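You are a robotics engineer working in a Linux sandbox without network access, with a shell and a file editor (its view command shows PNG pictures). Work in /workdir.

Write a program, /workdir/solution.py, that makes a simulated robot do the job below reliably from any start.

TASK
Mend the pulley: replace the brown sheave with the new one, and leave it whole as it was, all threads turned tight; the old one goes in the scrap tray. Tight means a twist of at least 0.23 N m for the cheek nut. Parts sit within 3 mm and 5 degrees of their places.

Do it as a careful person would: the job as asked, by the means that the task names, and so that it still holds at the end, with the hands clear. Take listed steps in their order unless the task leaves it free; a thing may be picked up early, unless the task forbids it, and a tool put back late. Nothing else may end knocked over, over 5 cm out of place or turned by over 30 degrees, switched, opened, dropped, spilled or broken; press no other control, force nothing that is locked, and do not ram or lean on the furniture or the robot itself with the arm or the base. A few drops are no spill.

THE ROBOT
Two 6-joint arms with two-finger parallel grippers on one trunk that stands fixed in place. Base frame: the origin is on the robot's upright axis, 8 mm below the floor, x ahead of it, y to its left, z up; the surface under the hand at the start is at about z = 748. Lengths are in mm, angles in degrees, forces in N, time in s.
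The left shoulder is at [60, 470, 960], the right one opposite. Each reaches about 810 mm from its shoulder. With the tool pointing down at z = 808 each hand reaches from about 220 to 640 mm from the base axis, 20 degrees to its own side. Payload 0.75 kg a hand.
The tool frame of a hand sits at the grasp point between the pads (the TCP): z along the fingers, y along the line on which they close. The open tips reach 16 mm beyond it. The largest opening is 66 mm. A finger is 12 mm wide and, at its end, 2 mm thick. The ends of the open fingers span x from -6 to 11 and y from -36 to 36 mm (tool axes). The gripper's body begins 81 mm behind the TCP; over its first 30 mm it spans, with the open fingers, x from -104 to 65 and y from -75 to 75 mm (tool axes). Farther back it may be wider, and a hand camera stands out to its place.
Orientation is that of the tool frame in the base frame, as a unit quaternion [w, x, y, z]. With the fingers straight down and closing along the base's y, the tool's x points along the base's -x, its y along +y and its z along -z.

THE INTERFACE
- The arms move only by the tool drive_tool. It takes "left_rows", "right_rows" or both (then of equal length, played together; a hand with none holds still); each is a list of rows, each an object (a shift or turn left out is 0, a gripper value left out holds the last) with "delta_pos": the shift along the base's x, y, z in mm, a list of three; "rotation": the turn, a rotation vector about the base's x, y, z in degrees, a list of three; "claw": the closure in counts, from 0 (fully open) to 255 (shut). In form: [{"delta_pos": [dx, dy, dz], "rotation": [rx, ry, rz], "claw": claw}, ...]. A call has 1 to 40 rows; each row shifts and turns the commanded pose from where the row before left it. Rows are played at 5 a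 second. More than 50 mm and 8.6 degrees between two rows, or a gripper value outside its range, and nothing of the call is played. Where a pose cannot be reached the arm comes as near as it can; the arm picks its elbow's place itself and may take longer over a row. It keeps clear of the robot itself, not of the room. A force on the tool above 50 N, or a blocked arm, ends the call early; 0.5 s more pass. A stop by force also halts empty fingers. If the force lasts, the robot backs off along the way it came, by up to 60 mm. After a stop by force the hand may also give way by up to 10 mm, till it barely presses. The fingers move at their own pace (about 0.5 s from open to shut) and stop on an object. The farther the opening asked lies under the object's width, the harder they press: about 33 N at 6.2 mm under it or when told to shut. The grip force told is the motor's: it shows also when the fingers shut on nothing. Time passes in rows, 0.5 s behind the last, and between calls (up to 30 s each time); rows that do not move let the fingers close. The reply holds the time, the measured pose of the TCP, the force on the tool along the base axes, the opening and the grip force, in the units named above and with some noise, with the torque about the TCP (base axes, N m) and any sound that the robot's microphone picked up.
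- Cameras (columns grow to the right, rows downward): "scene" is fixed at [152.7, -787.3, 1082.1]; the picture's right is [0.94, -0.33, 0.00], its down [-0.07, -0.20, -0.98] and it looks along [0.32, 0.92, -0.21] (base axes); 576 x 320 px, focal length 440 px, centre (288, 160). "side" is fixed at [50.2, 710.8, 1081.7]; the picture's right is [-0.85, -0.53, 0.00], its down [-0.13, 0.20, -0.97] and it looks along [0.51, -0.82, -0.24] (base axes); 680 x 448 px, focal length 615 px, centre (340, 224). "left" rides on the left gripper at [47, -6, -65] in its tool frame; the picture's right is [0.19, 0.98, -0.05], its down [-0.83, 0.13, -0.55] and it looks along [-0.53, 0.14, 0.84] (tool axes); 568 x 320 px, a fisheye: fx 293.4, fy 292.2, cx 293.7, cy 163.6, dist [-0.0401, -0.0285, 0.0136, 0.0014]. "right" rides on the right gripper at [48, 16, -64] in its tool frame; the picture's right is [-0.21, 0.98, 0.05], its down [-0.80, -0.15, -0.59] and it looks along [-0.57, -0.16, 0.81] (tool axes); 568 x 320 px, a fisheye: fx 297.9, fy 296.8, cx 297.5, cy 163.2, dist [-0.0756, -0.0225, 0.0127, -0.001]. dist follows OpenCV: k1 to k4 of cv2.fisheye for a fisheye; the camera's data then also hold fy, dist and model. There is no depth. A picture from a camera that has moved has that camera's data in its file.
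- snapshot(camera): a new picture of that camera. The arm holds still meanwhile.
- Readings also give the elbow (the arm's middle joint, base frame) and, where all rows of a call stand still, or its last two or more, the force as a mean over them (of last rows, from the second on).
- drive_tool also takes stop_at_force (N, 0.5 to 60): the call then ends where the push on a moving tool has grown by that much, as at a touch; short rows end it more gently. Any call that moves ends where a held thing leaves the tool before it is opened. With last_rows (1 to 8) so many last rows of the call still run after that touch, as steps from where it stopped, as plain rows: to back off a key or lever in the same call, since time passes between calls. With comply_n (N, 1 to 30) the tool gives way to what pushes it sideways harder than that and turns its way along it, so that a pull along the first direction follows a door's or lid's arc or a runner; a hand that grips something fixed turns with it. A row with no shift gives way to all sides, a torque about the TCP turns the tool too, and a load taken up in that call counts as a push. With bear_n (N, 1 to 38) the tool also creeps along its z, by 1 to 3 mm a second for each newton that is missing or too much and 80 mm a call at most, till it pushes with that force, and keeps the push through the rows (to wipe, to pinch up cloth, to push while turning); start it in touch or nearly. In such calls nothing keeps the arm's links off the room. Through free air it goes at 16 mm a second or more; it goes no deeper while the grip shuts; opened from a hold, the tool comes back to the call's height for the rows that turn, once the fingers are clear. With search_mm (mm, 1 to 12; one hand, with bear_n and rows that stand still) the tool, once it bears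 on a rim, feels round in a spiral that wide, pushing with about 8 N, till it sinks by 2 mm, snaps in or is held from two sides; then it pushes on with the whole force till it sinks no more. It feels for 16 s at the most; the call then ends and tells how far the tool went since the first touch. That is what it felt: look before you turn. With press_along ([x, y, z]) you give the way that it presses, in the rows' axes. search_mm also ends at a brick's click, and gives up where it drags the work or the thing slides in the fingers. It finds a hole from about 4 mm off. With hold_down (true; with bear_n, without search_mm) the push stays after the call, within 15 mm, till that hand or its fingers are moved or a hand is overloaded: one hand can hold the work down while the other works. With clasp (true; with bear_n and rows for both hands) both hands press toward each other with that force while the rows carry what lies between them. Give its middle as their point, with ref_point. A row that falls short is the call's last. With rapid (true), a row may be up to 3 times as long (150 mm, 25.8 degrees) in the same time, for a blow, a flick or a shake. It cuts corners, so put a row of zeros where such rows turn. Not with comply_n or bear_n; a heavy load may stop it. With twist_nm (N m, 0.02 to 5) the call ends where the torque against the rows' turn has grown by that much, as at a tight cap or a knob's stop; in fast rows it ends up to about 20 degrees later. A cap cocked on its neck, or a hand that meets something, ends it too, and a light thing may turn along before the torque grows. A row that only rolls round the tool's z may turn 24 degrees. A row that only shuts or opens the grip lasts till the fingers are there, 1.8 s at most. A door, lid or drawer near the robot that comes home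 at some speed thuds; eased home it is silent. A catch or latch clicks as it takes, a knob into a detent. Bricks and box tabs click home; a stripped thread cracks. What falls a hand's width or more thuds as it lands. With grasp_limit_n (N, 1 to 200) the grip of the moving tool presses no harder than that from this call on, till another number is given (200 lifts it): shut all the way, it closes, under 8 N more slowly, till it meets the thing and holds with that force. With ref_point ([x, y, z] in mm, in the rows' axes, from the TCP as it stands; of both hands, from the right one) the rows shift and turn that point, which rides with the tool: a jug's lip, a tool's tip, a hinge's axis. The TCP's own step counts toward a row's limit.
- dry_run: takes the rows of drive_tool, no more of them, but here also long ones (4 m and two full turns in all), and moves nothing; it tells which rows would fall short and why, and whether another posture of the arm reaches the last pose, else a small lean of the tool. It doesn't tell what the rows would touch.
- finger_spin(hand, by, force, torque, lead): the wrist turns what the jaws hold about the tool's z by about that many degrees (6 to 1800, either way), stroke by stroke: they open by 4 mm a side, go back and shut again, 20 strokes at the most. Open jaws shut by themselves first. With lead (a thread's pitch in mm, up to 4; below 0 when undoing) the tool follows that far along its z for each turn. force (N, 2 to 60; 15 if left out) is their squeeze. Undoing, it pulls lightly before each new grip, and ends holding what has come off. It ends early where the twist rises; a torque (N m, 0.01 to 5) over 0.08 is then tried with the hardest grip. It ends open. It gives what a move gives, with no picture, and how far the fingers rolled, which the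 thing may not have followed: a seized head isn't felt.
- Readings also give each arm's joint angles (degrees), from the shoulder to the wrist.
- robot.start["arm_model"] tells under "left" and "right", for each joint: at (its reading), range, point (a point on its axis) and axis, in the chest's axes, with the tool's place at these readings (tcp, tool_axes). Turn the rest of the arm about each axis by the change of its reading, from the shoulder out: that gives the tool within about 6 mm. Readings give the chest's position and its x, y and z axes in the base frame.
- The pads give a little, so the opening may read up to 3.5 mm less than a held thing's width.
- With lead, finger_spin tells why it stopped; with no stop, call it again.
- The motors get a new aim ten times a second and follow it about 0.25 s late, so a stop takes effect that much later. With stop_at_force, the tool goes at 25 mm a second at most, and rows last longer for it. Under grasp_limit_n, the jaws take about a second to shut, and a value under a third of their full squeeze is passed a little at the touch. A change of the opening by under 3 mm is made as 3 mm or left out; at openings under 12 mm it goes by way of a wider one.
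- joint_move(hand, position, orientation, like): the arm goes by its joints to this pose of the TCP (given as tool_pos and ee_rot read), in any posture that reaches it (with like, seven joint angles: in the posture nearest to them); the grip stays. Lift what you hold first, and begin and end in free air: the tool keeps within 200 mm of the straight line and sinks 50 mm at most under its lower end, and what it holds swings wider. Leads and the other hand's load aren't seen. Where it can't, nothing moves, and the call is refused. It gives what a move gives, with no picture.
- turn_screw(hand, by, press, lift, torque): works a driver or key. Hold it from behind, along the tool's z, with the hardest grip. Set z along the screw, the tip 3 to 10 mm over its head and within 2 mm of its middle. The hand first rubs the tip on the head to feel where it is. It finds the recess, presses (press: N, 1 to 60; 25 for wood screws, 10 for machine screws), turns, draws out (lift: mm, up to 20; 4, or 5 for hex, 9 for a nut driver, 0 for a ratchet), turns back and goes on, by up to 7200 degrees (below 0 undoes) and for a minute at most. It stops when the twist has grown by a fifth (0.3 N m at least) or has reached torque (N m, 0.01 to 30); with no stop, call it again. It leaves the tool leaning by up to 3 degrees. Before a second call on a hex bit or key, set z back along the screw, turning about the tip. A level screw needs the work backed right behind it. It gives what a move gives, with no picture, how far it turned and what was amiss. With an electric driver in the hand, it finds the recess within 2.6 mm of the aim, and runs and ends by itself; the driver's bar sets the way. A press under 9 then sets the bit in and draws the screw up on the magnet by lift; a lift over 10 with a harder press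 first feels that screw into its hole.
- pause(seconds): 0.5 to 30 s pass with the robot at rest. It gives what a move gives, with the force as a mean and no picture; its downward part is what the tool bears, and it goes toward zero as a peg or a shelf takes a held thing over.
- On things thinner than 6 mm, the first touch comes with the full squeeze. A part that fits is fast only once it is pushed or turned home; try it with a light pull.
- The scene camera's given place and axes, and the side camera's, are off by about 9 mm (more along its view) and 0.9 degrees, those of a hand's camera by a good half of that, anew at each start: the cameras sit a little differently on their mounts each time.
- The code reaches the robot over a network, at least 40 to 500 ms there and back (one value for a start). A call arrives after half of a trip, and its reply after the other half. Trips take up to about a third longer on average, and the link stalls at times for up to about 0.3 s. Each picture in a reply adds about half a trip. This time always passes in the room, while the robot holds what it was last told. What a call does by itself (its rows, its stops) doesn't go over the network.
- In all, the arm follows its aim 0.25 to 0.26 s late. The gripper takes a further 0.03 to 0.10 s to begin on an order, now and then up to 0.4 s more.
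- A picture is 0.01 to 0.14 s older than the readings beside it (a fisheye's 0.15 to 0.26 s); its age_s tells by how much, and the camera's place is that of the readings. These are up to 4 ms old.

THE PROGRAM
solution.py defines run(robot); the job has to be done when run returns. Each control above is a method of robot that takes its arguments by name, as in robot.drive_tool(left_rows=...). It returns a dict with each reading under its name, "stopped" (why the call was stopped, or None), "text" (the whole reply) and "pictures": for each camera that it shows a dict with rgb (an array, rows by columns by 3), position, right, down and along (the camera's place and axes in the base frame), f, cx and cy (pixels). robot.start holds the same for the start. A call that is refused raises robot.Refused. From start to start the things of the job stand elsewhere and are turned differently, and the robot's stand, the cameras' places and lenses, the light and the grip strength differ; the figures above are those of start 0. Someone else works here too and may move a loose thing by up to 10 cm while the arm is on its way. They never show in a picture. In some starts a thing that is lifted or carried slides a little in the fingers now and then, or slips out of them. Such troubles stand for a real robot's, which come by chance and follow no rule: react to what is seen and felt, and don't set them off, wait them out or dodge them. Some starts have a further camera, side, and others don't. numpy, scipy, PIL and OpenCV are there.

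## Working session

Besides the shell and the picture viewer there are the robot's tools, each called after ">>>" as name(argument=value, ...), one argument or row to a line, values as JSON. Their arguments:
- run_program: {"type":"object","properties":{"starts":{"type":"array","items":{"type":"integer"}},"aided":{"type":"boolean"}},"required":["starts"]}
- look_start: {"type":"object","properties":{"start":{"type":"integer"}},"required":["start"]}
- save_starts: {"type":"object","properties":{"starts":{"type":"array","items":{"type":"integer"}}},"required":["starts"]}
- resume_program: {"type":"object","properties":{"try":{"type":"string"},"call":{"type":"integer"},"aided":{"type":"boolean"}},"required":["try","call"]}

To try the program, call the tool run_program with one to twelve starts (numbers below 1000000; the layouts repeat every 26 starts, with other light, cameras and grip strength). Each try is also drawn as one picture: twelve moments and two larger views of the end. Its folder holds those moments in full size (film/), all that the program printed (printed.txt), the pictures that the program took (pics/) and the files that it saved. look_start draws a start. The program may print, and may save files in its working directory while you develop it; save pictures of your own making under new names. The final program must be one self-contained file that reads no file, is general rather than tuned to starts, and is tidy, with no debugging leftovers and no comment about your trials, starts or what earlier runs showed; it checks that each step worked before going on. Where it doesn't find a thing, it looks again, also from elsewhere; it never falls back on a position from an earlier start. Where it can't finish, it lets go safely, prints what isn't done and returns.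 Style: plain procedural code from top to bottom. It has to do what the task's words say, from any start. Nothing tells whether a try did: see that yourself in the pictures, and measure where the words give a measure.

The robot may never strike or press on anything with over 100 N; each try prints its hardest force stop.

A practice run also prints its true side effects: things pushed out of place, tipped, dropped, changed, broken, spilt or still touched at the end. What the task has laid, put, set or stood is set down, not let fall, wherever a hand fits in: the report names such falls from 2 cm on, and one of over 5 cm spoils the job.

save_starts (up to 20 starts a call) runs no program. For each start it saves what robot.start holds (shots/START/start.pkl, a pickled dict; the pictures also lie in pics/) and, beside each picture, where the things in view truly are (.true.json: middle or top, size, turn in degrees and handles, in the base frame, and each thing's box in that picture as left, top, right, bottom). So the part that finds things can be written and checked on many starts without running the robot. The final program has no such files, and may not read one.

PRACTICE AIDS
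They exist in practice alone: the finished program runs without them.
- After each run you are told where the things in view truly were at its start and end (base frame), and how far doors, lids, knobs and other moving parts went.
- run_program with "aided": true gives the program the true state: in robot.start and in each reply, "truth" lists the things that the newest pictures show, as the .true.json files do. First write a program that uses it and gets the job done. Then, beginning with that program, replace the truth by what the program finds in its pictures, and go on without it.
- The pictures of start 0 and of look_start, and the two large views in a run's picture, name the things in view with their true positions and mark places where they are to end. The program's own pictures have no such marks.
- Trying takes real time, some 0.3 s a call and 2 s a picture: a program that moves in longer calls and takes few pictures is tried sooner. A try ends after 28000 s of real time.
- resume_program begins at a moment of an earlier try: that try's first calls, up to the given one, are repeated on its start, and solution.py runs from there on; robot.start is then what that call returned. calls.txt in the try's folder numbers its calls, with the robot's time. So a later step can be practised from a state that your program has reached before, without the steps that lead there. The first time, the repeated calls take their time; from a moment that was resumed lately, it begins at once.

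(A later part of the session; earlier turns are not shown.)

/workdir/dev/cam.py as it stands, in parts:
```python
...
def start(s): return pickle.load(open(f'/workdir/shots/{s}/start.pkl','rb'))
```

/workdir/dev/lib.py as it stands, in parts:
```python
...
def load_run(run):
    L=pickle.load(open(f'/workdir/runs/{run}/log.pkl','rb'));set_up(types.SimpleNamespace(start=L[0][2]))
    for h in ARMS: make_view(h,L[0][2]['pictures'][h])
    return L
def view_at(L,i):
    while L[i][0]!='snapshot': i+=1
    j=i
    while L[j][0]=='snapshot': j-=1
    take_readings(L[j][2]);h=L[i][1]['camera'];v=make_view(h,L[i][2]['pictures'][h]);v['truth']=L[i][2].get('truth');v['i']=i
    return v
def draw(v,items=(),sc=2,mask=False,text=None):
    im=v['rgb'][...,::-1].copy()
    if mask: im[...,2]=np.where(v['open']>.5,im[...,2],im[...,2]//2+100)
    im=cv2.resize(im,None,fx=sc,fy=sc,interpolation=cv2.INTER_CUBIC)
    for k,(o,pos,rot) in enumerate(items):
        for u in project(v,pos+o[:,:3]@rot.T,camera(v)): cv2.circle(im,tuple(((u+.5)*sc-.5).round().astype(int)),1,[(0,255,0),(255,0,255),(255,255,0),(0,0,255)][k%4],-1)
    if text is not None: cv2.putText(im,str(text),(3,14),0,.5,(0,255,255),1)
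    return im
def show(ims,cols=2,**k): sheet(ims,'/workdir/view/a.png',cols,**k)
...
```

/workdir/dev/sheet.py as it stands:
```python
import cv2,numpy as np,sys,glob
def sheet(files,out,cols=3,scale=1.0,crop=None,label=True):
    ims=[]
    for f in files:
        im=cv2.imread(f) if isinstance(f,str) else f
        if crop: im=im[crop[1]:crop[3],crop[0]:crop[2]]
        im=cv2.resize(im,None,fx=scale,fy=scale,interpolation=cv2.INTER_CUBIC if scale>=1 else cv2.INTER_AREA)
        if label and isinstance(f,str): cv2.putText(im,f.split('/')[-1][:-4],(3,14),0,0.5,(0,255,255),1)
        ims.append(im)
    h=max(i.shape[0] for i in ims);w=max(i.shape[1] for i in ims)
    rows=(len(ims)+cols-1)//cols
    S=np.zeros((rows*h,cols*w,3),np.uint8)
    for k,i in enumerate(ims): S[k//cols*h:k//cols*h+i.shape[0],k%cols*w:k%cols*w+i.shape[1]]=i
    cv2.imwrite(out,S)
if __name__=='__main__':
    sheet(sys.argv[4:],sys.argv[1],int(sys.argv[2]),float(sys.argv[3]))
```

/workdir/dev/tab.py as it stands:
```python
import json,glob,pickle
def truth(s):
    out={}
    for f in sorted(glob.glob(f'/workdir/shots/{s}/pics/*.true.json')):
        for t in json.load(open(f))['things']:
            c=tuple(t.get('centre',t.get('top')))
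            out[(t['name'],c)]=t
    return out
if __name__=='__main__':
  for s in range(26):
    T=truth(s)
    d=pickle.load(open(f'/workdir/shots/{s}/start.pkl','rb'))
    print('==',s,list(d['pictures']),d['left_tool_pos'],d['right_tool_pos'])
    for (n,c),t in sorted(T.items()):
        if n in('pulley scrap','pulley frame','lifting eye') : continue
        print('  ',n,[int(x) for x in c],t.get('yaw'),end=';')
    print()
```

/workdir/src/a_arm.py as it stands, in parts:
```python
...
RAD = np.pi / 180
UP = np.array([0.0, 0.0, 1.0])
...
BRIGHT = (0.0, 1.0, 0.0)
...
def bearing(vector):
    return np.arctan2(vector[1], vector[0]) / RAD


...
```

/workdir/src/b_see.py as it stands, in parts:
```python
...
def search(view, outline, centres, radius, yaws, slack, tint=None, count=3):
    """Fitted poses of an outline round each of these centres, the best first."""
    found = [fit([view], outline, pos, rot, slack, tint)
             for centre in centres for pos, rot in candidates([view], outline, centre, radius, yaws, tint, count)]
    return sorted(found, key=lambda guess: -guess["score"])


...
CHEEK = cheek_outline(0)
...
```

>>> run_program(
  starts=[111,130,153,210,214,216,217,219,221,222,225,228],
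  aided=true,
)

```text
start 111: the program ran to its end; ended at 1378 s after 854 calls; force stops 0; side effects: none; picture: runs/023_start111/film.png
truly, at the start (base frame, mm): new sheave middle [471.0, 88.0, 754.0], turned -29.0 degrees; divider disc middle [508.0, -55.0, 788.0], turned -92.0 degrees; black sheave middle [508.0, -55.0, 802.0], turned -92.0 degrees; lifting eye middle [504.0, -165.0, 788.0], turned -92.0 degrees; upper cheek middle [507.0, -88.0, 820.0], turned -92.0 degrees; cheek nut middle [508.0, -55.0, 823.0], turned -101.0 degrees; cheek nut middle [505.0, -135.0, 823.0], turned -150.0 degrees; brown sheave middle [508.0, -55.0, 774.0], turned -92.0 degrees; pulley scrap top [558.0, -364.0, 748.0], turned -97.0 degrees; pulley spanner middle [424.0, -369.0, 756.0], turned -93.0 degrees; pulley frame middle [507.0, -88.0, 794.0], turned -92.0 degrees; pulley jig middle [506.0, -105.0, 749.0], turned -92.0 degrees; pulley parts board middle [494.0, -373.0, 744.0], turned -93.0 degrees; scrap tray middle [558.0, -364.0, 759.0], turned -97.0 degrees; pulley parts board middle [477.0, 180.0, 743.0], turned -95.0 degrees
truly, at the end (base frame, mm): new sheave middle [512.0, -52.0, 774.0], turned -61.0 degrees; divider disc middle [512.0, -52.0, 788.0], turned -108.0 degrees; black sheave middle [512.0, -52.0, 802.0], turned -89.0 degrees; lifting eye middle [503.0, -162.0, 788.0], turned -95.0 degrees; upper cheek middle [510.0, -85.0, 820.0], turned -94.0 degrees; cheek nut middle [512.0, -52.0, 821.0], turned -173.0 degrees; cheek nut middle [506.0, -132.0, 821.0], turned -17.0 degrees; brown sheave middle [558.0, -365.0, 758.0], turned -121.0 degrees; pulley scrap top [558.0, -364.0, 748.0], turned -97.0 degrees; pulley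 spanner middle [424.0, -369.0, 756.0], turned -93.0 degrees; pulley parts board middle [477.0, 180.0, 743.0], turned -95.0 degrees; pulley parts board middle [494.0, -373.0, 744.0], turned -93.0 degrees; scrap tray middle [558.0, -364.0, 759.0], turned -97.0 degrees; green work t-shirt middle [505.0, 450.0, 776.0], its own corners (two of the hem, then the upper outer ends) [[371.0, 500.0, 736.0], [506.0, 468.0, 736.0], [416.0, 378.0, 737.0], [439.0, 532.0, 736.0]], the middle of its top edge [644.0, 435.0, 744.0], 13% lying open; pulley frame middle [509.0, -85.0, 794.0], turned -94.0 degrees; pulley jig middle [508.0, -103.0, 749.0], turned -93.0 degrees
The pulley is mended.

start 130: the program ran to its end; ended at 1553 s after 955 calls; force stops 1, the hardest at 50 N; side effects: none; picture: runs/023_start130/film.png
truly, at the start (base frame, mm): new sheave middle [366.0, 234.0, 767.0], turned 169.0 degrees; divider disc middle [479.0, 71.0, 801.0], turned -90.0 degrees; black sheave middle [479.0, 71.0, 815.0], turned -90.0 degrees; lifting eye middle [479.0, -38.0, 801.0], turned -90.0 degrees; upper cheek middle [479.0, 39.0, 833.0], turned -90.0 degrees; cheek nut middle [479.0, 71.0, 834.0], turned -90.0 degrees; cheek nut middle [479.0, -9.0, 834.0], turned -90.0 degrees; brown sheave middle [479.0, 71.0, 787.0], turned -90.0 degrees; pulley scrap top [551.0, -238.0, 761.0], turned -89.0 degrees; pulley spanner middle [441.0, -246.0, 769.0], turned -81.0 degrees; pulley frame middle [479.0, 39.0, 807.0], turned -90.0 degrees; pulley jig middle [479.0, 22.0, 762.0], turned -90.0 degrees; pulley parts board middle [510.0, -236.0, 757.0], turned -81.0 degrees; scrap tray middle [551.0, -238.0, 772.0], turned -89.0 degrees; pulley parts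 board middle [480.0, 322.0, 756.0], turned -88.0 degrees
truly, at the end (base frame, mm): new sheave middle [481.0, 71.0, 787.0], turned 160.0 degrees; divider disc middle [481.0, 71.0, 801.0], turned -82.0 degrees; black sheave middle [481.0, 71.0, 815.0], turned -84.0 degrees; lifting eye middle [479.0, -38.0, 801.0], turned -90.0 degrees; upper cheek middle [480.0, 39.0, 833.0], turned -91.0 degrees; cheek nut middle [480.0, 71.0, 834.0], turned 98.0 degrees; cheek nut middle [479.0, -9.0, 834.0], turned -115.0 degrees; brown sheave middle [552.0, -235.0, 771.0], turned -139.0 degrees; pulley scrap top [551.0, -238.0, 761.0], turned -89.0 degrees; pulley spanner middle [441.0, -246.0, 769.0], turned -81.0 degrees; pulley parts board middle [480.0, 322.0, 756.0], turned -88.0 degrees; pulley parts board middle [510.0, -236.0, 757.0], turned -81.0 degrees; green work t-shirt middle [451.0, 568.0, 789.0], its own corners (two of the hem, then the upper outer ends) [[313.0, 604.0, 749.0], [450.0, 586.0, 749.0], [369.0, 486.0, 750.0], [377.0, 642.0, 749.0]], the middle of its top edge [591.0, 567.0, 757.0], 13% lying open; scrap tray middle [551.0, -238.0, 772.0], turned -89.0 degrees; pulley frame middle [480.0, 39.0, 807.0], turned -91.0 degrees; pulley jig middle [480.0, 21.0, 762.0], turned -90.0 degrees
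The pulley is mended.

start 153: the program ran to its end; ended at 1730 s after 1067 calls; force stops 0; side effects: none; picture: runs/023_start153/film.png
truly, at the start (base frame, mm): new sheave middle [344.0, 214.0, 759.0], turned 145.0 degrees; divider disc middle [473.0, 76.0, 793.0], turned -80.0 degrees; black sheave middle [473.0, 76.0, 807.0], turned -80.0 degrees; lifting eye middle [492.0, -32.0, 793.0], turned -80.0 degrees; upper cheek middle [479.0, 44.0, 826.0], turned -80.0 degrees; cheek nut middle [473.0, 76.0, 828.0], turned -57.0 degrees; cheek nut middle [487.0, -3.0, 826.0], turned -80.0 degrees; brown sheave middle [473.0, 76.0, 779.0], turned -80.0 degrees; pulley scrap top [472.0, -245.0, 753.0], turned 103.0 degrees; pulley spanner middle [367.0, -235.0, 762.0], turned -105.0 degrees; pulley parts board middle [435.0, -252.0, 750.0], turned -105.0 degrees; scrap tray middle [472.0, -245.0, 764.0], turned 103.0 degrees; pulley frame middle [479.0, 44.0, 799.0], turned -80.0 degrees; pulley jig middle [482.0, 27.0, 755.0], turned -80.0 degrees; pulley parts board middle [476.0, 310.0, 749.0], turned -91.0 degrees
truly, at the end (base frame, mm): new sheave middle [475.0, 76.0, 779.0], turned 150.0 degrees; divider disc middle [475.0, 76.0, 793.0], turned -136.0 degrees; black sheave middle [475.0, 76.0, 807.0], turned -17.0 degrees; lifting eye middle [492.0, -32.0, 793.0], turned -81.0 degrees; upper cheek middle [480.0, 44.0, 826.0], turned -81.0 degrees; cheek nut middle [475.0, 76.0, 826.0], turned 99.0 degrees; cheek nut middle [487.0, -3.0, 826.0], turned -170.0 degrees; brown sheave middle [470.0, -244.0, 763.0], turned -58.0 degrees; pulley scrap top [472.0, -245.0, 753.0], turned 103.0 degrees; pulley spanner middle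 [367.0, -235.0, 762.0], turned -105.0 degrees; pulley parts board middle [435.0, -252.0, 750.0], turned -105.0 degrees; scrap tray middle [472.0, -245.0, 764.0], turned 103.0 degrees; pulley parts board middle [476.0, 310.0, 749.0], turned -91.0 degrees; green work t-shirt middle [494.0, 560.0, 781.0], its own corners (two of the hem, then the upper outer ends) [[362.0, 613.0, 742.0], [496.0, 578.0, 742.0], [404.0, 489.0, 743.0], [431.0, 643.0, 741.0]], the middle of its top edge [633.0, 541.0, 749.0], 13% lying open; pulley frame middle [480.0, 44.0, 799.0], turned -81.0 degrees; pulley jig middle [482.0, 27.0, 755.0], turned -80.0 degrees
The pulley is mended.

start 210: the program ran to its end; ended at 1437 s after 771 calls; force stops 0; side effects: none; picture: runs/023_start210/film.png
truly, at the start (base frame, mm): new sheave middle [465.0, 155.0, 757.0], turned 66.0 degrees; divider disc middle [440.0, -78.0, 791.0], turned -84.0 degrees; black sheave middle [440.0, -78.0, 805.0], turned -84.0 degrees; lifting eye middle [451.0, -187.0, 791.0], turned -84.0 degrees; upper cheek middle [443.0, -111.0, 823.0], turned -84.0 degrees; cheek nut middle [440.0, -78.0, 826.0], turned 147.0 degrees; cheek nut middle [448.0, -158.0, 825.0], turned 108.0 degrees; brown sheave middle [440.0, -78.0, 777.0], turned -84.0 degrees; pulley scrap top [430.0, -395.0, 751.0], turned -145.0 degrees; scrap tray middle [430.0, -395.0, 762.0], turned -145.0 degrees; pulley spanner middle [323.0, -411.0, 760.0], turned -90.0 degrees; pulley parts board middle [394.0, -411.0, 747.0], turned -90.0 degrees; pulley frame middle [443.0, -111.0, 797.0], turned -84.0 degrees; pulley jig middle [445.0, -128.0, 752.0], turned -84.0 degrees; pulley parts board middle [462.0, 150.0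, 746.0], turned -87.0 degrees; leaflet middle [760.0, -226.0, 870.0], turned -84.0 degrees
truly, at the end (base frame, mm): new sheave middle [441.0, -77.0, 777.0], turned 52.0 degrees; divider disc middle [441.0, -77.0, 791.0], turned -48.0 degrees; black sheave middle [441.0, -77.0, 805.0], turned -90.0 degrees; lifting eye middle [450.0, -186.0, 791.0], turned -85.0 degrees; upper cheek middle [443.0, -110.0, 823.0], turned -86.0 degrees; cheek nut middle [441.0, -77.0, 824.0], turned 5.0 degrees; cheek nut middle [448.0, -157.0, 824.0], turned -125.0 degrees; brown sheave middle [430.0, -390.0, 761.0], turned -160.0 degrees; pulley scrap top [433.0, -391.0, 751.0], turned -145.0 degrees; pulley spanner middle [324.0, -411.0, 760.0], turned -90.0 degrees; pulley parts board middle [394.0, -411.0, 747.0], turned -90.0 degrees; scrap tray middle [433.0, -391.0, 762.0], turned -145.0 degrees; pulley parts board middle [463.0, 150.0, 746.0], turned -87.0 degrees; green work t-shirt middle [479.0, 415.0, 779.0], its own corners (two of the hem, then the upper outer ends) [[347.0, 469.0, 739.0], [481.0, 433.0, 739.0], [387.0, 345.0, 740.0], [416.0, 499.0, 739.0]], the middle of its top edge [617.0, 394.0, 747.0], 13% lying open; pulley frame middle [444.0, -110.0, 797.0], turned -85.0 degrees; pulley jig middle [445.0, -127.0, 752.0], turned -84.0 degrees
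The pulley is mended.

start 214: the program ran to its end; ended at 1219 s after 712 calls; force stops 0; side effects: none; picture: runs/023_start214/film.png
truly, at the start (base frame, mm): new sheave middle [360.0, 309.0, 768.0], turned 120.0 degrees; divider disc middle [466.0, 124.0, 802.0], turned -79.0 degrees; black sheave middle [466.0, 124.0, 816.0], turned -79.0 degrees; lifting eye middle [486.0, 16.0, 802.0], turned -79.0 degrees; upper cheek middle [472.0, 92.0, 835.0], turned -79.0 degrees; cheek nut middle [466.0, 124.0, 837.0], turned 100.0 degrees; cheek nut middle [481.0, 45.0, 837.0], turned -65.0 degrees; brown sheave middle [466.0, 124.0, 788.0], turned -79.0 degrees; pulley scrap top [523.0, -187.0, 762.0], turned -111.0 degrees; pulley spanner middle [390.0, -211.0, 771.0], turned -85.0 degrees; pulley frame middle [472.0, 92.0, 808.0], turned -79.0 degrees; pulley parts board middle [460.0, -204.0, 759.0], turned -85.0 degrees; pulley jig middle [475.0, 75.0, 764.0], turned -79.0 degrees; scrap tray middle [523.0, -187.0, 773.0], turned -111.0 degrees; pulley parts board middle [466.0, 345.0, 758.0], turned -94.0 degrees
truly, at the end (base frame, mm): new sheave middle [468.0, 123.0, 788.0], turned 113.0 degrees; divider disc middle [468.0, 124.0, 802.0], turned -85.0 degrees; black sheave middle [468.0, 124.0, 816.0], turned -87.0 degrees; lifting eye middle [485.0, 16.0, 802.0], turned -82.0 degrees; upper cheek middle [473.0, 92.0, 835.0], turned -81.0 degrees; cheek nut middle [468.0, 124.0, 835.0], turned 160.0 degrees; cheek nut middle [481.0, 45.0, 835.0], turned 101.0 degrees; brown sheave middle [524.0, -184.0, 772.0], turned -147.0 degrees; pulley scrap top [523.0, -187.0, 762.0], turned -111.0 degrees; pulley spanner middle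 [390.0, -211.0, 771.0], turned -85.0 degrees; pulley parts board middle [460.0, -204.0, 759.0], turned -85.0 degrees; pulley parts board middle [466.0, 345.0, 758.0], turned -94.0 degrees; scrap tray middle [523.0, -187.0, 773.0], turned -111.0 degrees; green work t-shirt middle [473.0, 612.0, 790.0], its own corners (two of the hem, then the upper outer ends) [[338.0, 657.0, 751.0], [474.0, 631.0, 750.0], [387.0, 536.0, 752.0], [405.0, 692.0, 750.0]], the middle of its top edge [613.0, 602.0, 758.0], 13% lying open; pulley frame middle [473.0, 92.0, 808.0], turned -81.0 degrees; pulley jig middle [476.0, 75.0, 764.0], turned -79.0 degrees
The pulley is mended.

start 216: the program ran to its end; ended at 1585 s after 782 calls; force stops 0; side effects: none; picture: runs/023_start216/film.png
truly, at the start (base frame, mm): new sheave middle [335.0, 284.0, 757.0], turned -23.0 degrees; divider disc middle [464.0, 171.0, 791.0], turned -75.0 degrees; black sheave middle [464.0, 171.0, 805.0], turned -75.0 degrees; lifting eye middle [492.0, 65.0, 791.0], turned -75.0 degrees; upper cheek middle [472.0, 139.0, 823.0], turned -75.0 degrees; cheek nut middle [464.0, 171.0, 824.0], turned -75.0 degrees; cheek nut middle [484.0, 93.0, 824.0], turned -75.0 degrees; brown sheave middle [464.0, 171.0, 777.0], turned -75.0 degrees; pulley scrap top [502.0, -142.0, 751.0], turned 76.0 degrees; pulley spanner middle [402.0, -156.0, 760.0], turned -84.0 degrees; pulley parts board middle [471.0, -149.0, 747.0], turned -85.0 degrees; scrap tray middle [502.0, -142.0, 762.0], turned 76.0 degrees; pulley frame middle [472.0, 139.0, 797.0], turned -75.0 degrees; pulley jig middle [477.0, 123.0, 752.0], turned -75.0 degrees; pulley parts board middle [431.0, 405.0, 746.0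], turned -81.0 degrees
truly, at the end (base frame, mm): new sheave middle [465.0, 172.0, 777.0], turned -27.0 degrees; divider disc middle [465.0, 172.0, 791.0], turned -63.0 degrees; black sheave middle [465.0, 172.0, 805.0], turned -87.0 degrees; lifting eye middle [491.0, 65.0, 791.0], turned -77.0 degrees; upper cheek middle [473.0, 140.0, 823.0], turned -77.0 degrees; cheek nut middle [465.0, 171.0, 824.0], turned 101.0 degrees; cheek nut middle [484.0, 93.0, 824.0], turned 87.0 degrees; brown sheave middle [500.0, -141.0, 761.0], turned -136.0 degrees; pulley scrap top [502.0, -142.0, 751.0], turned 76.0 degrees; pulley spanner middle [402.0, -156.0, 760.0], turned -84.0 degrees; pulley parts board middle [430.0, 410.0, 746.0], turned -81.0 degrees; pulley parts board middle [471.0, -149.0, 747.0], turned -85.0 degrees; green work t-shirt middle [419.0, 659.0, 779.0], its own corners (two of the hem, then the upper outer ends) [[279.0, 690.0, 739.0], [417.0, 677.0, 739.0], [340.0, 575.0, 740.0], [342.0, 731.0, 739.0]], the middle of its top edge [558.0, 664.0, 747.0], 13% lying open; scrap tray middle [502.0, -142.0, 762.0], turned 76.0 degrees; pulley frame middle [473.0, 140.0, 797.0], turned -77.0 degrees; pulley jig middle [477.0, 123.0, 752.0], turned -75.0 degrees
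The pulley is mended.

start 217: the program ran to its end; ended at 1305 s after 808 calls; force stops 0; side effects: none; picture: runs/023_start217/film.png
truly, at the start (base frame, mm): new sheave middle [408.0, 307.0, 755.0], turned 120.0 degrees; divider disc middle [466.0, 103.0, 789.0], turned -104.0 degrees; black sheave middle [466.0, 103.0, 803.0], turned -104.0 degrees; lifting eye middle [440.0, -4.0, 789.0], turned -104.0 degrees; upper cheek middle [459.0, 71.0, 821.0], turned -104.0 degrees; cheek nut middle [466.0, 103.0, 824.0], turned 121.0 degrees; cheek nut middle [447.0, 25.0, 822.0], turned -104.0 degrees; brown sheave middle [466.0, 103.0, 775.0], turned -104.0 degrees; pulley scrap top [485.0, -223.0, 749.0], turned -56.0 degrees; pulley parts board middle [466.0, 327.0, 744.0], turned -88.0 degrees; pulley frame middle [459.0, 71.0, 795.0], turned -104.0 degrees; pulley spanner middle [376.0, -230.0, 758.0], turned -92.0 degrees; pulley jig middle [455.0, 54.0, 750.0], turned -104.0 degrees; pulley parts board middle [446.0, -232.0, 745.0], turned -92.0 degrees; scrap tray middle [485.0, -223.0, 760.0], turned -56.0 degrees; green work t-shirt middle [432.0, 595.0, 777.0], its own corners (two of the hem, then the upper outer ends) [[295.0, 633.0, 738.0], [432.0, 613.0, 737.0], [350.0, 515.0, 739.0], [360.0, 671.0, 737.0]], the middle of its top edge [572.0, 592.0, 745.0], 13% lying open
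truly, at the end (base frame, mm): new sheave middle [468.0, 103.0, 775.0], turned 97.0 degrees; divider disc middle [468.0, 103.0, 789.0], turned -26.0 degrees; black sheave middle [468.0, 103.0, 803.0], turned -101.0 degrees; lifting eye middle [440.0, -3.0, 789.0], turned -104.0 degrees; upper cheek middle [459.0, 72.0, 821.0], turned -105.0 degrees; cheek nut middle [468.0, 103.0, 822.0], turned 19.0 degrees; cheek nut middle [447.0, 26.0, 822.0], turned 156.0 degrees; brown sheave middle [482.0, -221.0, 759.0], turned -146.0 degrees; pulley scrap top [485.0, -223.0, 749.0], turned -56.0 degrees; pulley spanner middle [376.0, -230.0, 758.0], turned -92.0 degrees; pulley parts board middle [446.0, -232.0, 745.0], turned -92.0 degrees; scrap tray middle [485.0, -223.0, 760.0], turned -56.0 degrees; pulley parts board middle [467.0, 327.0, 744.0], turned -88.0 degrees; green work t-shirt middle [432.0, 595.0, 777.0], its own corners (two of the hem, then the upper outer ends) [[295.0, 633.0, 738.0], [432.0, 613.0, 737.0], [350.0, 515.0, 739.0], [360.0, 671.0, 737.0]], the middle of its top edge [572.0, 592.0, 745.0], 13% lying open; pulley frame middle [459.0, 71.0, 795.0], turned -105.0 degrees; pulley jig middle [455.0, 54.0, 750.0], turned -104.0 degrees
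The pulley is mended.

start 219: the program ran to its end; ended at 1313 s after 782 calls; force stops 0; side effects: none; picture: runs/023_start219/film.png
truly, at the start (base frame, mm): new sheave middle [302.0, 214.0, 762.0], turned -134.0 degrees; divider disc middle [430.0, 148.0, 796.0], turned -88.0 degrees; black sheave middle [430.0, 148.0, 810.0], turned -88.0 degrees; lifting eye middle [434.0, 38.0, 796.0], turned -88.0 degrees; upper cheek middle [431.0, 115.0, 828.0], turned -88.0 degrees; cheek nut middle [430.0, 148.0, 830.0], turned -143.0 degrees; cheek nut middle [433.0, 68.0, 832.0], turned 168.0 degrees; brown sheave middle [430.0, 148.0, 782.0], turned -88.0 degrees; pulley scrap top [474.0, -199.0, 756.0], turned 170.0 degrees; pulley parts board middle [397.0, 359.0, 751.0], turned -79.0 degrees; pulley frame middle [431.0, 115.0, 802.0], turned -88.0 degrees; pulley spanner middle [367.0, -218.0, 765.0], turned -85.0 degrees; pulley jig middle [432.0, 98.0, 757.0], turned -88.0 degrees; scrap tray middle [474.0, -199.0, 767.0], turned 170.0 degrees; pulley parts board middle [437.0, -213.0, 752.0], turned -86.0 degrees; green work t-shirt middle [387.0, 627.0, 784.0], its own corners (two of the hem, then the upper outer ends) [[249.0, 659.0, 745.0], [386.0, 645.0, 744.0], [308.0, 543.0, 746.0], [312.0, 699.0, 744.0]], the middle of its top edge [527.0, 629.0, 752.0], 13% lying open
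truly, at the end (base frame, mm): new sheave middle [431.0, 148.0, 782.0], turned -91.0 degrees; divider disc middle [431.0, 148.0, 796.0], turned -91.0 degrees; black sheave middle [431.0, 149.0, 810.0], turned -77.0 degrees; lifting eye middle [433.0, 39.0, 796.0], turned -90.0 degrees; upper cheek middle [432.0, 116.0, 828.0], turned -89.0 degrees; cheek nut middle [431.0, 148.0, 829.0], turned 37.0 degrees; cheek nut middle [433.0, 68.0, 829.0], turned -47.0 degrees; brown sheave middle [475.0, -198.0, 766.0], turned -125.0 degrees; pulley scrap top [474.0, -199.0, 756.0], turned 170.0 degrees; pulley spanner middle [367.0, -218.0, 765.0], turned -85.0 degrees; pulley parts board middle [396.0, 363.0, 751.0], turned -79.0 degrees; pulley parts board middle [437.0, -213.0, 752.0], turned -86.0 degrees; scrap tray middle [474.0, -199.0, 767.0], turned 170.0 degrees; green work t-shirt middle [387.0, 627.0, 784.0], its own corners (two of the hem, then the upper outer ends) [[249.0, 659.0, 745.0], [386.0, 645.0, 744.0], [308.0, 543.0, 746.0], [312.0, 699.0, 744.0]], the middle of its top edge [527.0, 629.0, 752.0], 13% lying open; pulley frame middle [432.0, 116.0, 802.0], turned -89.0 degrees; pulley jig middle [432.0, 98.0, 757.0], turned -88.0 degrees
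The pulley is mended.

start 221: the program ran to its end; ended at 1422 s after 813 calls; force stops 0; side effects: none; picture: runs/023_start221/film.png
truly, at the start (base frame, mm): new sheave middle [330.0, 248.0, 752.0], turned 120.0 degrees; divider disc middle [466.0, 31.0, 786.0], turned -91.0 degrees; black sheave middle [466.0, 31.0, 800.0], turned -91.0 degrees; lifting eye middle [465.0, -79.0, 786.0], turned -91.0 degrees; upper cheek middle [466.0, -2.0, 818.0], turned -91.0 degrees; cheek nut middle [466.0, 31.0, 819.0], turned -91.0 degrees; cheek nut middle [465.0, -49.0, 821.0], turned -164.0 degrees; brown sheave middle [466.0, 31.0, 772.0], turned -91.0 degrees; pulley scrap top [475.0, -284.0, 746.0], turned -45.0 degrees; pulley parts board middle [448.0, 253.0, 741.0], turned -90.0 degrees; pulley frame middle [466.0, -2.0, 792.0], turned -91.0 degrees; pulley jig middle [466.0, -19.0, 747.0], turned -91.0 degrees; pulley spanner middle [354.0, -274.0, 755.0], turned -91.0 degrees; pulley parts board middle [425.0, -276.0, 742.0], turned -91.0 degrees; scrap tray middle [475.0, -284.0, 757.0], turned -45.0 degrees; leaflet middle [734.0, 14.0, 865.0], turned -89.0 degrees
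truly, at the end (base frame, mm): new sheave middle [468.0, 31.0, 772.0], turned 102.0 degrees; divider disc middle [468.0, 31.0, 786.0], turned -118.0 degrees; black sheave middle [468.0, 31.0, 800.0], turned -99.0 degrees; lifting eye middle [464.0, -78.0, 786.0], turned -92.0 degrees; upper cheek middle [467.0, -2.0, 818.0], turned -92.0 degrees; cheek nut middle [468.0, 31.0, 819.0], turned -143.0 degrees; cheek nut middle [465.0, -49.0, 819.0], turned 129.0 degrees; brown sheave middle [474.0, -280.0, 756.0], turned -134.0 degrees; pulley scrap top [476.0, -281.0, 746.0], turned -45.0 degrees; pulley spanner middle [355.0, -271.0, 755.0], turned -92.0 degrees; pulley parts board middle [424.0, -271.0, 742.0], turned -91.0 degrees; pulley parts board middle [448.0, 253.0, 741.0], turned -90.0 degrees; scrap tray middle [476.0, -281.0, 757.0], turned -45.0 degrees; green work t-shirt middle [464.0, 549.0, 774.0], its own corners (two of the hem, then the upper outer ends) [[330.0, 595.0, 734.0], [465.0, 567.0, 734.0], [377.0, 474.0, 735.0], [396.0, 629.0, 734.0]], the middle of its top edge [604.0, 537.0, 742.0], 13% lying open; pulley frame middle [467.0, -1.0, 792.0], turned -92.0 degrees; pulley jig middle [466.0, -19.0, 747.0], turned -91.0 degrees
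The pulley is mended.

start 222: the program ran to its end; ended at 312 s after 130 calls; force stops 0; side effects: none; picture: runs/023_start222/film.png
truly, at the start (base frame, mm): new sheave middle [485.0, 263.0, 755.0], turned 177.0 degrees; divider disc middle [446.0, 110.0, 789.0], turned -94.0 degrees; black sheave middle [446.0, 110.0, 803.0], turned -94.0 degrees; lifting eye middle [439.0, 1.0, 789.0], turned -94.0 degrees; upper cheek middle [444.0, 78.0, 821.0], turned -94.0 degrees; cheek nut middle [446.0, 110.0, 823.0], turned 115.0 degrees; cheek nut middle [441.0, 30.0, 822.0], turned -94.0 degrees; brown sheave middle [446.0, 110.0, 775.0], turned -94.0 degrees; pulley scrap top [517.0, -196.0, 749.0], turned -38.0 degrees; pulley parts board middle [454.0, 355.0, 744.0], turned -90.0 degrees; pulley spanner middle [399.0, -201.0, 758.0], turned -92.0 degrees; pulley frame middle [444.0, 78.0, 795.0], turned -94.0 degrees; pulley jig middle [443.0, 61.0, 750.0], turned -94.0 degrees; pulley parts board middle [469.0, -204.0, 745.0], turned -92.0 degrees; scrap tray middle [517.0, -196.0, 760.0], turned -38.0 degrees; green work t-shirt middle [427.0, 612.0, 777.0], its own corners (two of the hem, then the upper outer ends) [[289.0, 650.0, 738.0], [426.0, 631.0, 737.0], [344.0, 532.0, 739.0], [354.0, 688.0, 737.0]], the middle of its top edge [567.0, 610.0, 745.0], 13% lying open
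truly, at the end (base frame, mm): new sheave middle [485.0, 263.0, 755.0], turned 177.0 degrees; divider disc middle [446.0, 110.0, 789.0], turned -94.0 degrees; black sheave middle [446.0, 110.0, 803.0], turned -94.0 degrees; lifting eye middle [439.0, 1.0, 789.0], turned -94.0 degrees; upper cheek middle [444.0, 78.0, 821.0], turned -94.0 degrees; cheek nut middle [446.0, 110.0, 823.0], turned 115.0 degrees; cheek nut middle [441.0, 30.0, 822.0], turned -94.0 degrees; brown sheave middle [446.0, 110.0, 775.0], turned -94.0 degrees; pulley scrap top [517.0, -196.0, 749.0], turned -38.0 degrees; pulley spanner middle [399.0, -201.0, 758.0], turned -92.0 degrees; pulley parts board middle [454.0, 355.0, 744.0], turned -90.0 degrees; pulley parts board middle [469.0, -204.0, 745.0], turned -92.0 degrees; scrap tray middle [517.0, -196.0, 760.0], turned -38.0 degrees; pulley frame middle [444.0, 78.0, 795.0], turned -94.0 degrees; green work t-shirt middle [427.0, 612.0, 777.0], its own corners (two of the hem, then the upper outer ends) [[289.0, 650.0, 738.0], [426.0, 631.0, 737.0], [344.0, 532.0, 739.0], [354.0, 688.0, 737.0]], the middle of its top edge [567.0, 610.0, 745.0], 13% lying open; pulley jig middle [443.0, 61.0, 750.0], turned -94.0 degrees
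Not finished: the pulley was not found.

start 225: the program ran to its end; ended at 1235 s after 769 calls; force stops 0; side effects: none; picture: runs/023_start225/film.png
truly, at the start (base frame, mm): new sheave middle [331.0, 116.0, 761.0], turned 87.0 degrees; divider disc middle [420.0, -10.0, 795.0], turned -93.0 degrees; black sheave middle [420.0, -10.0, 809.0], turned -93.0 degrees; lifting eye middle [415.0, -119.0, 795.0], turned -93.0 degrees; upper cheek middle [419.0, -42.0, 827.0], turned -93.0 degrees; cheek nut middle [420.0, -10.0, 829.0], turned 82.0 degrees; cheek nut middle [416.0, -90.0, 831.0], turned -164.0 degrees; brown sheave middle [420.0, -10.0, 781.0], turned -93.0 degrees; pulley scrap top [481.0, -341.0, 755.0], turned 147.0 degrees; pulley parts board middle [438.0, 203.0, 750.0], turned -94.0 degrees; pulley frame middle [419.0, -42.0, 801.0], turned -93.0 degrees; pulley spanner middle [350.0, -344.0, 764.0], turned -90.0 degrees; pulley jig middle [418.0, -59.0, 756.0], turned -93.0 degrees; pulley parts board middle [420.0, -344.0, 751.0], turned -90.0 degrees; scrap tray middle [481.0, -341.0, 766.0], turned 147.0 degrees; green work t-shirt middle [434.0, 482.0, 783.0], its own corners (two of the hem, then the upper outer ends) [[299.0, 528.0, 744.0], [434.0, 501.0, 743.0], [346.0, 407.0, 745.0], [365.0, 562.0, 743.0]], the middle of its top edge [573.0, 471.0, 751.0], 13% lying open
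truly, at the end (base frame, mm): new sheave middle [422.0, -9.0, 781.0], turned 74.0 degrees; divider disc middle [422.0, -9.0, 795.0], turned -37.0 degrees; black sheave middle [422.0, -9.0, 809.0], turned -92.0 degrees; lifting eye middle [414.0, -118.0, 795.0], turned -94.0 degrees; upper cheek middle [420.0, -42.0, 827.0], turned -94.0 degrees; cheek nut middle [422.0, -9.0, 828.0], turned 6.0 degrees; cheek nut middle [416.0, -89.0, 828.0], turned -56.0 degrees; brown sheave middle [479.0, -341.0, 765.0], turned -132.0 degrees; pulley scrap top [481.0, -341.0, 755.0], turned 147.0 degrees; pulley spanner middle [350.0, -344.0, 764.0], turned -90.0 degrees; pulley parts board middle [420.0, -344.0, 751.0], turned -90.0 degrees; scrap tray middle [481.0, -341.0, 766.0], turned 147.0 degrees; pulley parts board middle [438.0, 203.0, 750.0], turned -94.0 degrees; green work t-shirt middle [434.0, 482.0, 783.0], its own corners (two of the hem, then the upper outer ends) [[299.0, 528.0, 744.0], [434.0, 501.0, 743.0], [346.0, 407.0, 745.0], [365.0, 562.0, 743.0]], the middle of its top edge [573.0, 471.0, 751.0], 13% lying open; pulley frame middle [420.0, -42.0, 801.0], turned -94.0 degrees; pulley jig middle [419.0, -59.0, 756.0], turned -93.0 degrees
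The pulley is mended.

start 228: the program ran to its end; ended at 1497 s after 833 calls; force stops 0; side effects: none; picture: runs/023_start228/film.png
truly, at the start (base frame, mm): new sheave middle [385.0, 102.0, 754.0], turned 96.0 degrees; divider disc middle [425.0, -69.0, 788.0], turned -85.0 degrees; black sheave middle [425.0, -69.0, 802.0], turned -85.0 degrees; lifting eye middle [435.0, -178.0, 788.0], turned -85.0 degrees; upper cheek middle [428.0, -101.0, 821.0], turned -85.0 degrees; cheek nut middle [425.0, -69.0, 821.0], turned -85.0 degrees; cheek nut middle [433.0, -148.0, 822.0], turned 28.0 degrees; brown sheave middle [425.0, -69.0, 774.0], turned -85.0 degrees; pulley scrap top [455.0, -430.0, 748.0], turned -144.0 degrees; pulley frame middle [428.0, -101.0, 794.0], turned -85.0 degrees; pulley jig middle [430.0, -118.0, 750.0], turned -85.0 degrees; scrap tray middle [455.0, -430.0, 759.0], turned -144.0 degrees; pulley parts board middle [482.0, 144.0, 744.0], turned -97.0 degrees; pulley parts board middle [405.0, -410.0, 745.0], turned -90.0 degrees; pulley spanner middle [335.0, -410.0, 757.0], turned -90.0 degrees; leaflet middle [729.0, -276.0, 868.0], turned -101.0 degrees
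truly, at the end (base frame, mm): new sheave middle [427.0, -67.0, 774.0], turned 71.0 degrees; divider disc middle [427.0, -67.0, 788.0], turned -77.0 degrees; black sheave middle [427.0, -67.0, 802.0], turned -90.0 degrees; lifting eye middle [435.0, -176.0, 788.0], turned -85.0 degrees; upper cheek middle [429.0, -100.0, 821.0], turned -86.0 degrees; cheek nut middle [427.0, -67.0, 821.0], turned -57.0 degrees; cheek nut middle [433.0, -147.0, 821.0], turned 65.0 degrees; brown sheave middle [456.0, -429.0, 758.0], turned -158.0 degrees; pulley scrap top [457.0, -430.0, 748.0], turned -144.0 degrees; pulley spanner middle [335.0, -410.0, 757.0], turned -90.0 degrees; pulley parts board middle [405.0, -410.0, 745.0], turned -90.0 degrees; scrap tray middle [457.0, -430.0, 759.0], turned -144.0 degrees; pulley parts board middle [482.0, 144.0, 744.0], turned -97.0 degrees; green work t-shirt middle [494.0, 420.0, 776.0], its own corners (two of the hem, then the upper outer ends) [[364.0, 478.0, 737.0], [497.0, 438.0, 737.0], [401.0, 353.0, 738.0], [433.0, 506.0, 736.0]], the middle of its top edge [632.0, 397.0, 744.0], 13% lying open; pulley frame middle [429.0, -100.0, 794.0], turned -86.0 degrees; pulley jig middle [431.0, -117.0, 750.0], turned -85.0 degrees
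The pulley is mended.
```

```bash
cd /workdir; cut -c1-150 runs/023_start222/out.txt | head -50; grep -B4 -A3 '!!' runs/023_start130/out.txt | cut -c1-220 | head -40; grep -c DROP runs/023_*/out.txt | paste -s
```

```text
[6] guess 0.93 [436.52 99.21 822.88]
[9] view left 0 (0.85 [436. 103. 820.])
[11] view left 1 (0.9 [437. 106. 817.])
[13] view left 2 (0.95 [443. 101. 820.])
[15] view left 3 (0.84 [449. 106. 823.])
[17] view left 4 (0.9 [446. 101. 825.])
[19] view left 5 (0.81 [442. 110. 825.])
[21] view left 6 (0.86 [437. 112. 822.])
[23] view left 7 (0.9 [449. 110. 824.])
[25] view left 8 (0.92 [442. 112. 823.])
[28] view right 0 None
[30] view right 1 None
[30] guess 0.9 [441.75 94.53 828.16]
[33] view left 0 (0.87 [436. 103. 822.])
[35] view left 1 (0.9 [437. 106. 817.])
[37] view left 2 (0.93 [443. 101. 821.])
[39] view left 3 (0.83 [449. 106. 823.])
[41] view left 4 (0.91 [445. 100. 825.])
[43] view left 5 (0.83 [441. 110. 825.])
[45] view left 6 (0.89 [437. 112. 821.])
[47] view left 7 (0.9 [449. 110. 823.])
[49] view left 8 (0.92 [442. 112. 823.])
[52] view right 0 None
[54] view right 1 None
[60] guess 0.76 [438.45 -93.09 794.67]
[62] view right 0 None
[64] view right 1 None
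[70] guess 0.85 [438.17 98.45 824.99]
[73] view left 0 (0.84 [436. 103. 821.])
[75] view left 1 (0.91 [437. 106. 817.])
[77] view left 2 (0.93 [443. 101. 820.])
[79] view left 3 (0.84 [449. 106. 823.])
[81] view left 4 (0.91 [446. 100. 825.])
[83] view left 5 (0.84 [441. 110. 826.])
[85] view left 6 (0.87 [437. 112. 821.])
[87] view left 7 (0.9 [449. 110. 824.])
[89] view left 8 (0.89 [442. 112. 823.])
[92] view right 0 None
[94] view right 1 None
[100] guess 0.92 [434.99 101.94 816.75]
[103] view left 0 (0.83 [437. 103. 820.])
[105] view left 1 (0.91 [437. 106. 817.])
[107] view left 2 (0.93 [443. 101. 820.])
[109] view left 3 (0.84 [449. 106. 823.])
[111] view left 4 (0.91 [446. 101. 825.])
[113] view left 5 (0.79 [442. 110. 825.])
[115] view left 6 (0.87 [438. 112. 822.])
[117] view left 7 (0.89 [449. 110. 823.])
[119] view left 8 (0.9 [442. 112. 823.])
[122] view right 0 None
[668] take nut over the sheaves left [ 0.5 0.1 -0. ] 16.3 lean 9.0 roll 5.9
[671] hold nut over the sheaves 0.85 0.6 [-0.56 -0.02 -0.76] [-0. -1.8 -0.09] 16.3
[671] pulley left 0.94 0.59 [0.04 0.17 0.01] 0.11
[677] sink [ 0.6 -0.9 1.4] 3.0
[678] !! drive_tool {'stopped': 'stopped in row 3 (left hand): the force on the tool passed its limit at 50 N (the readings are from after the stop); the commanded pose i
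[679] wiggle 1.0 [-0.8 1.2 -1.8]
[682] sink [-0.8 -0.1 -2.8] 3.0
[683] hold nut over the sheaves 0.81 0.56 [0.9 0.25 2.31] [ 0.03 -2.14 -0.18] 16.3
runs/023_start111/out.txt:3	runs/023_start130/out.txt:1	runs/023_start153/out.txt:3	runs/023_start210/out.txt:4	runs/023_start214/out.txt:1	runs/023_start216/out.txt:4	runs/023_start217/out.txt:1	runs/023_start219/out.txt:3	runs/023_start221/out.txt:3	runs/023_start222/out.txt:0	runs/023_start225/out.txt:2	runs/023_start228/out.txt:2
```

```bash
cd /workdir && cat > /tmp/t5.py <<'E'
exec(open('dev/lib.py').read())
L=load_run('023_start222')
ims=[]
for i in (27,29,5,61):
    v=view_at(L,i)
    f=search(v, CHEEK, np.array([442,108,822])+np.outer((-24,-12,0,12,24), UP), 80, -94+np.arange(-16,17,4), [20, 20, 15, 3, 3, 10], BRIGHT)
    print(v['i'],[(g['pos'].round(),round(g['match'],2),round(g['seen'],2),round(np.arccos(g['rot'][2,2])/RAD,1),round(bearing(g['rot'][:,0]))) for g in f[:4]])
    ims.append(draw(v,[(CHEEK,g['pos'],g['rot']) for g in f[:1]],sc=1))
show(ims,2)
E
python3 /tmp/t5.py | sed 's/np.float64//g; s/array//g'
```

```text
28 [(([403., 101., 832.]), (0.55), 0.8, (6.7), -101), (([402., 100., 834.]), (0.55), 0.8, (8.7), -101), (([407.,  98., 808.]), (0.49), 0.93, (17.5), -103), (([406.,  87., 808.]), (0.5), 0.82, (7.1), -99)]
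30 [(([441., 116., 808.]), (0.5), 1.0, (5.7), -89), (([441., 114., 809.]), (0.49), 1.0, (3.9), -89), (([439.,  82., 831.]), (0.42), 1.0, (1.9), -88), (([481., 165., 803.]), (0.41), 1.0, (5.1), -108)]
6 [(([440.,  88., 799.]), (0.7), 0.98, (4.7), -81), (([425.,  91., 837.]), (0.68), 1.0, (0.5), -82), (([425.,  92., 837.]), (0.66), 1.0, (0.6), -82), (([441.,  89., 797.]), (0.65), 1.0, (5.6), -80)]
62 [(([401.,  28., 802.]), (0.62), 0.59, (0.3), -102), (([401.,  43., 809.]), (0.49), 0.52, (0.1), -102), (([401.,  41., 814.]), (0.46), 0.54, (0.6), -102), (([401.,  60., 801.]), (0.39), 0.51, (0.2), -102)]
```

View /workdir/view/a.png

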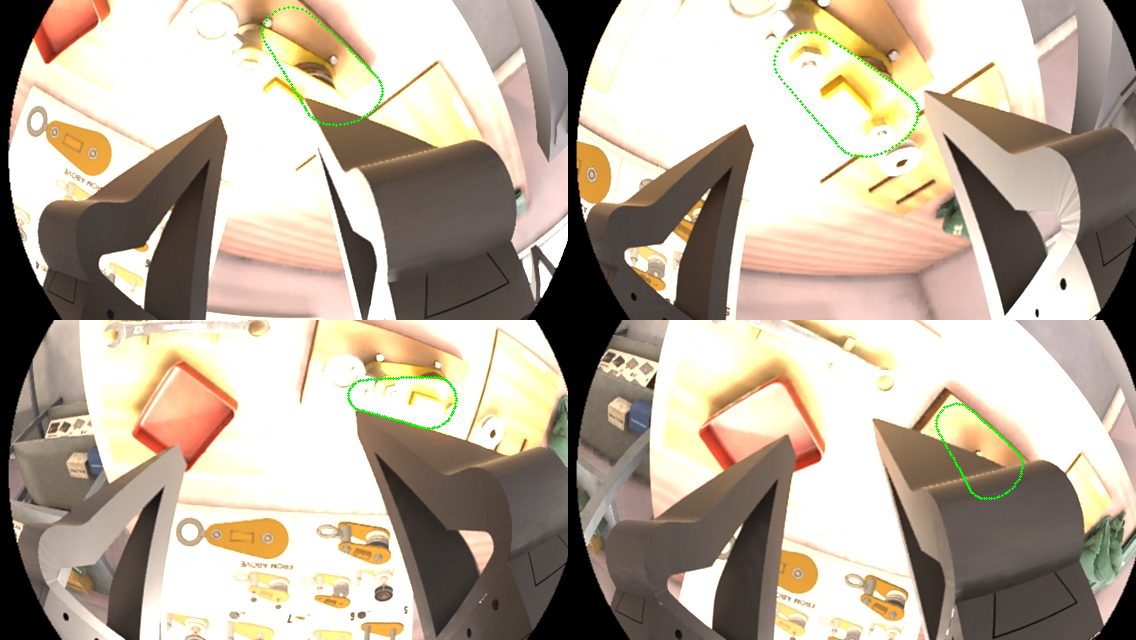

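```bash
cd /workdir && python3 - <<'E'
import glob,cv2,numpy as np,re,pickle,os
R={}
for d in glob.glob('shots/*/'):
    s=int(d.split('/')[1])
    for h in('left','right'):
        f=glob.glob(d+f'pics/*{h}.png')
        if f: im=cv2.imread(f[0]); R[s,h]=((im.min(-1)>248).mean(),(im[...,1]>248).mean())
for d in glob.glob('runs/023*/'):
    s=int(re.search(r'start(\d+)',d)[1])
    if (s,'left') in R: continue
    L=pickle.load(open(d+'log.pkl','rb'))
    for h in('left','right'):
        im=L[0][2]['pictures'][h]['rgb']; R[s,h]=((im.min(-1)>248).mean(),(im[...,1]>248).mean())
print(len(R))
for k,v in sorted(R.items(),key=lambda kv:-kv[1][1])[:14]: print(k,np.round(v,3))
E
```

```text
190
(222, 'right') [0.338 0.485]
(70, 'left') [0.012 0.219]
(101, 'left') [0.011 0.145]
(5, 'right') [0.015 0.12 ]
(112, 'right') [0.017 0.09 ]
(107, 'right') [0.003 0.073]
(156, 'left') [0.035 0.061]
(24, 'right') [0.003 0.06 ]
(141, 'left') [0.04  0.043]
(121, 'left') [0.002 0.033]
(5, 'left') [0.003 0.029]
(130, 'left') [0.004 0.027]
(134, 'right') [0.015 0.024]
(123, 'left') [0.006 0.023]
```

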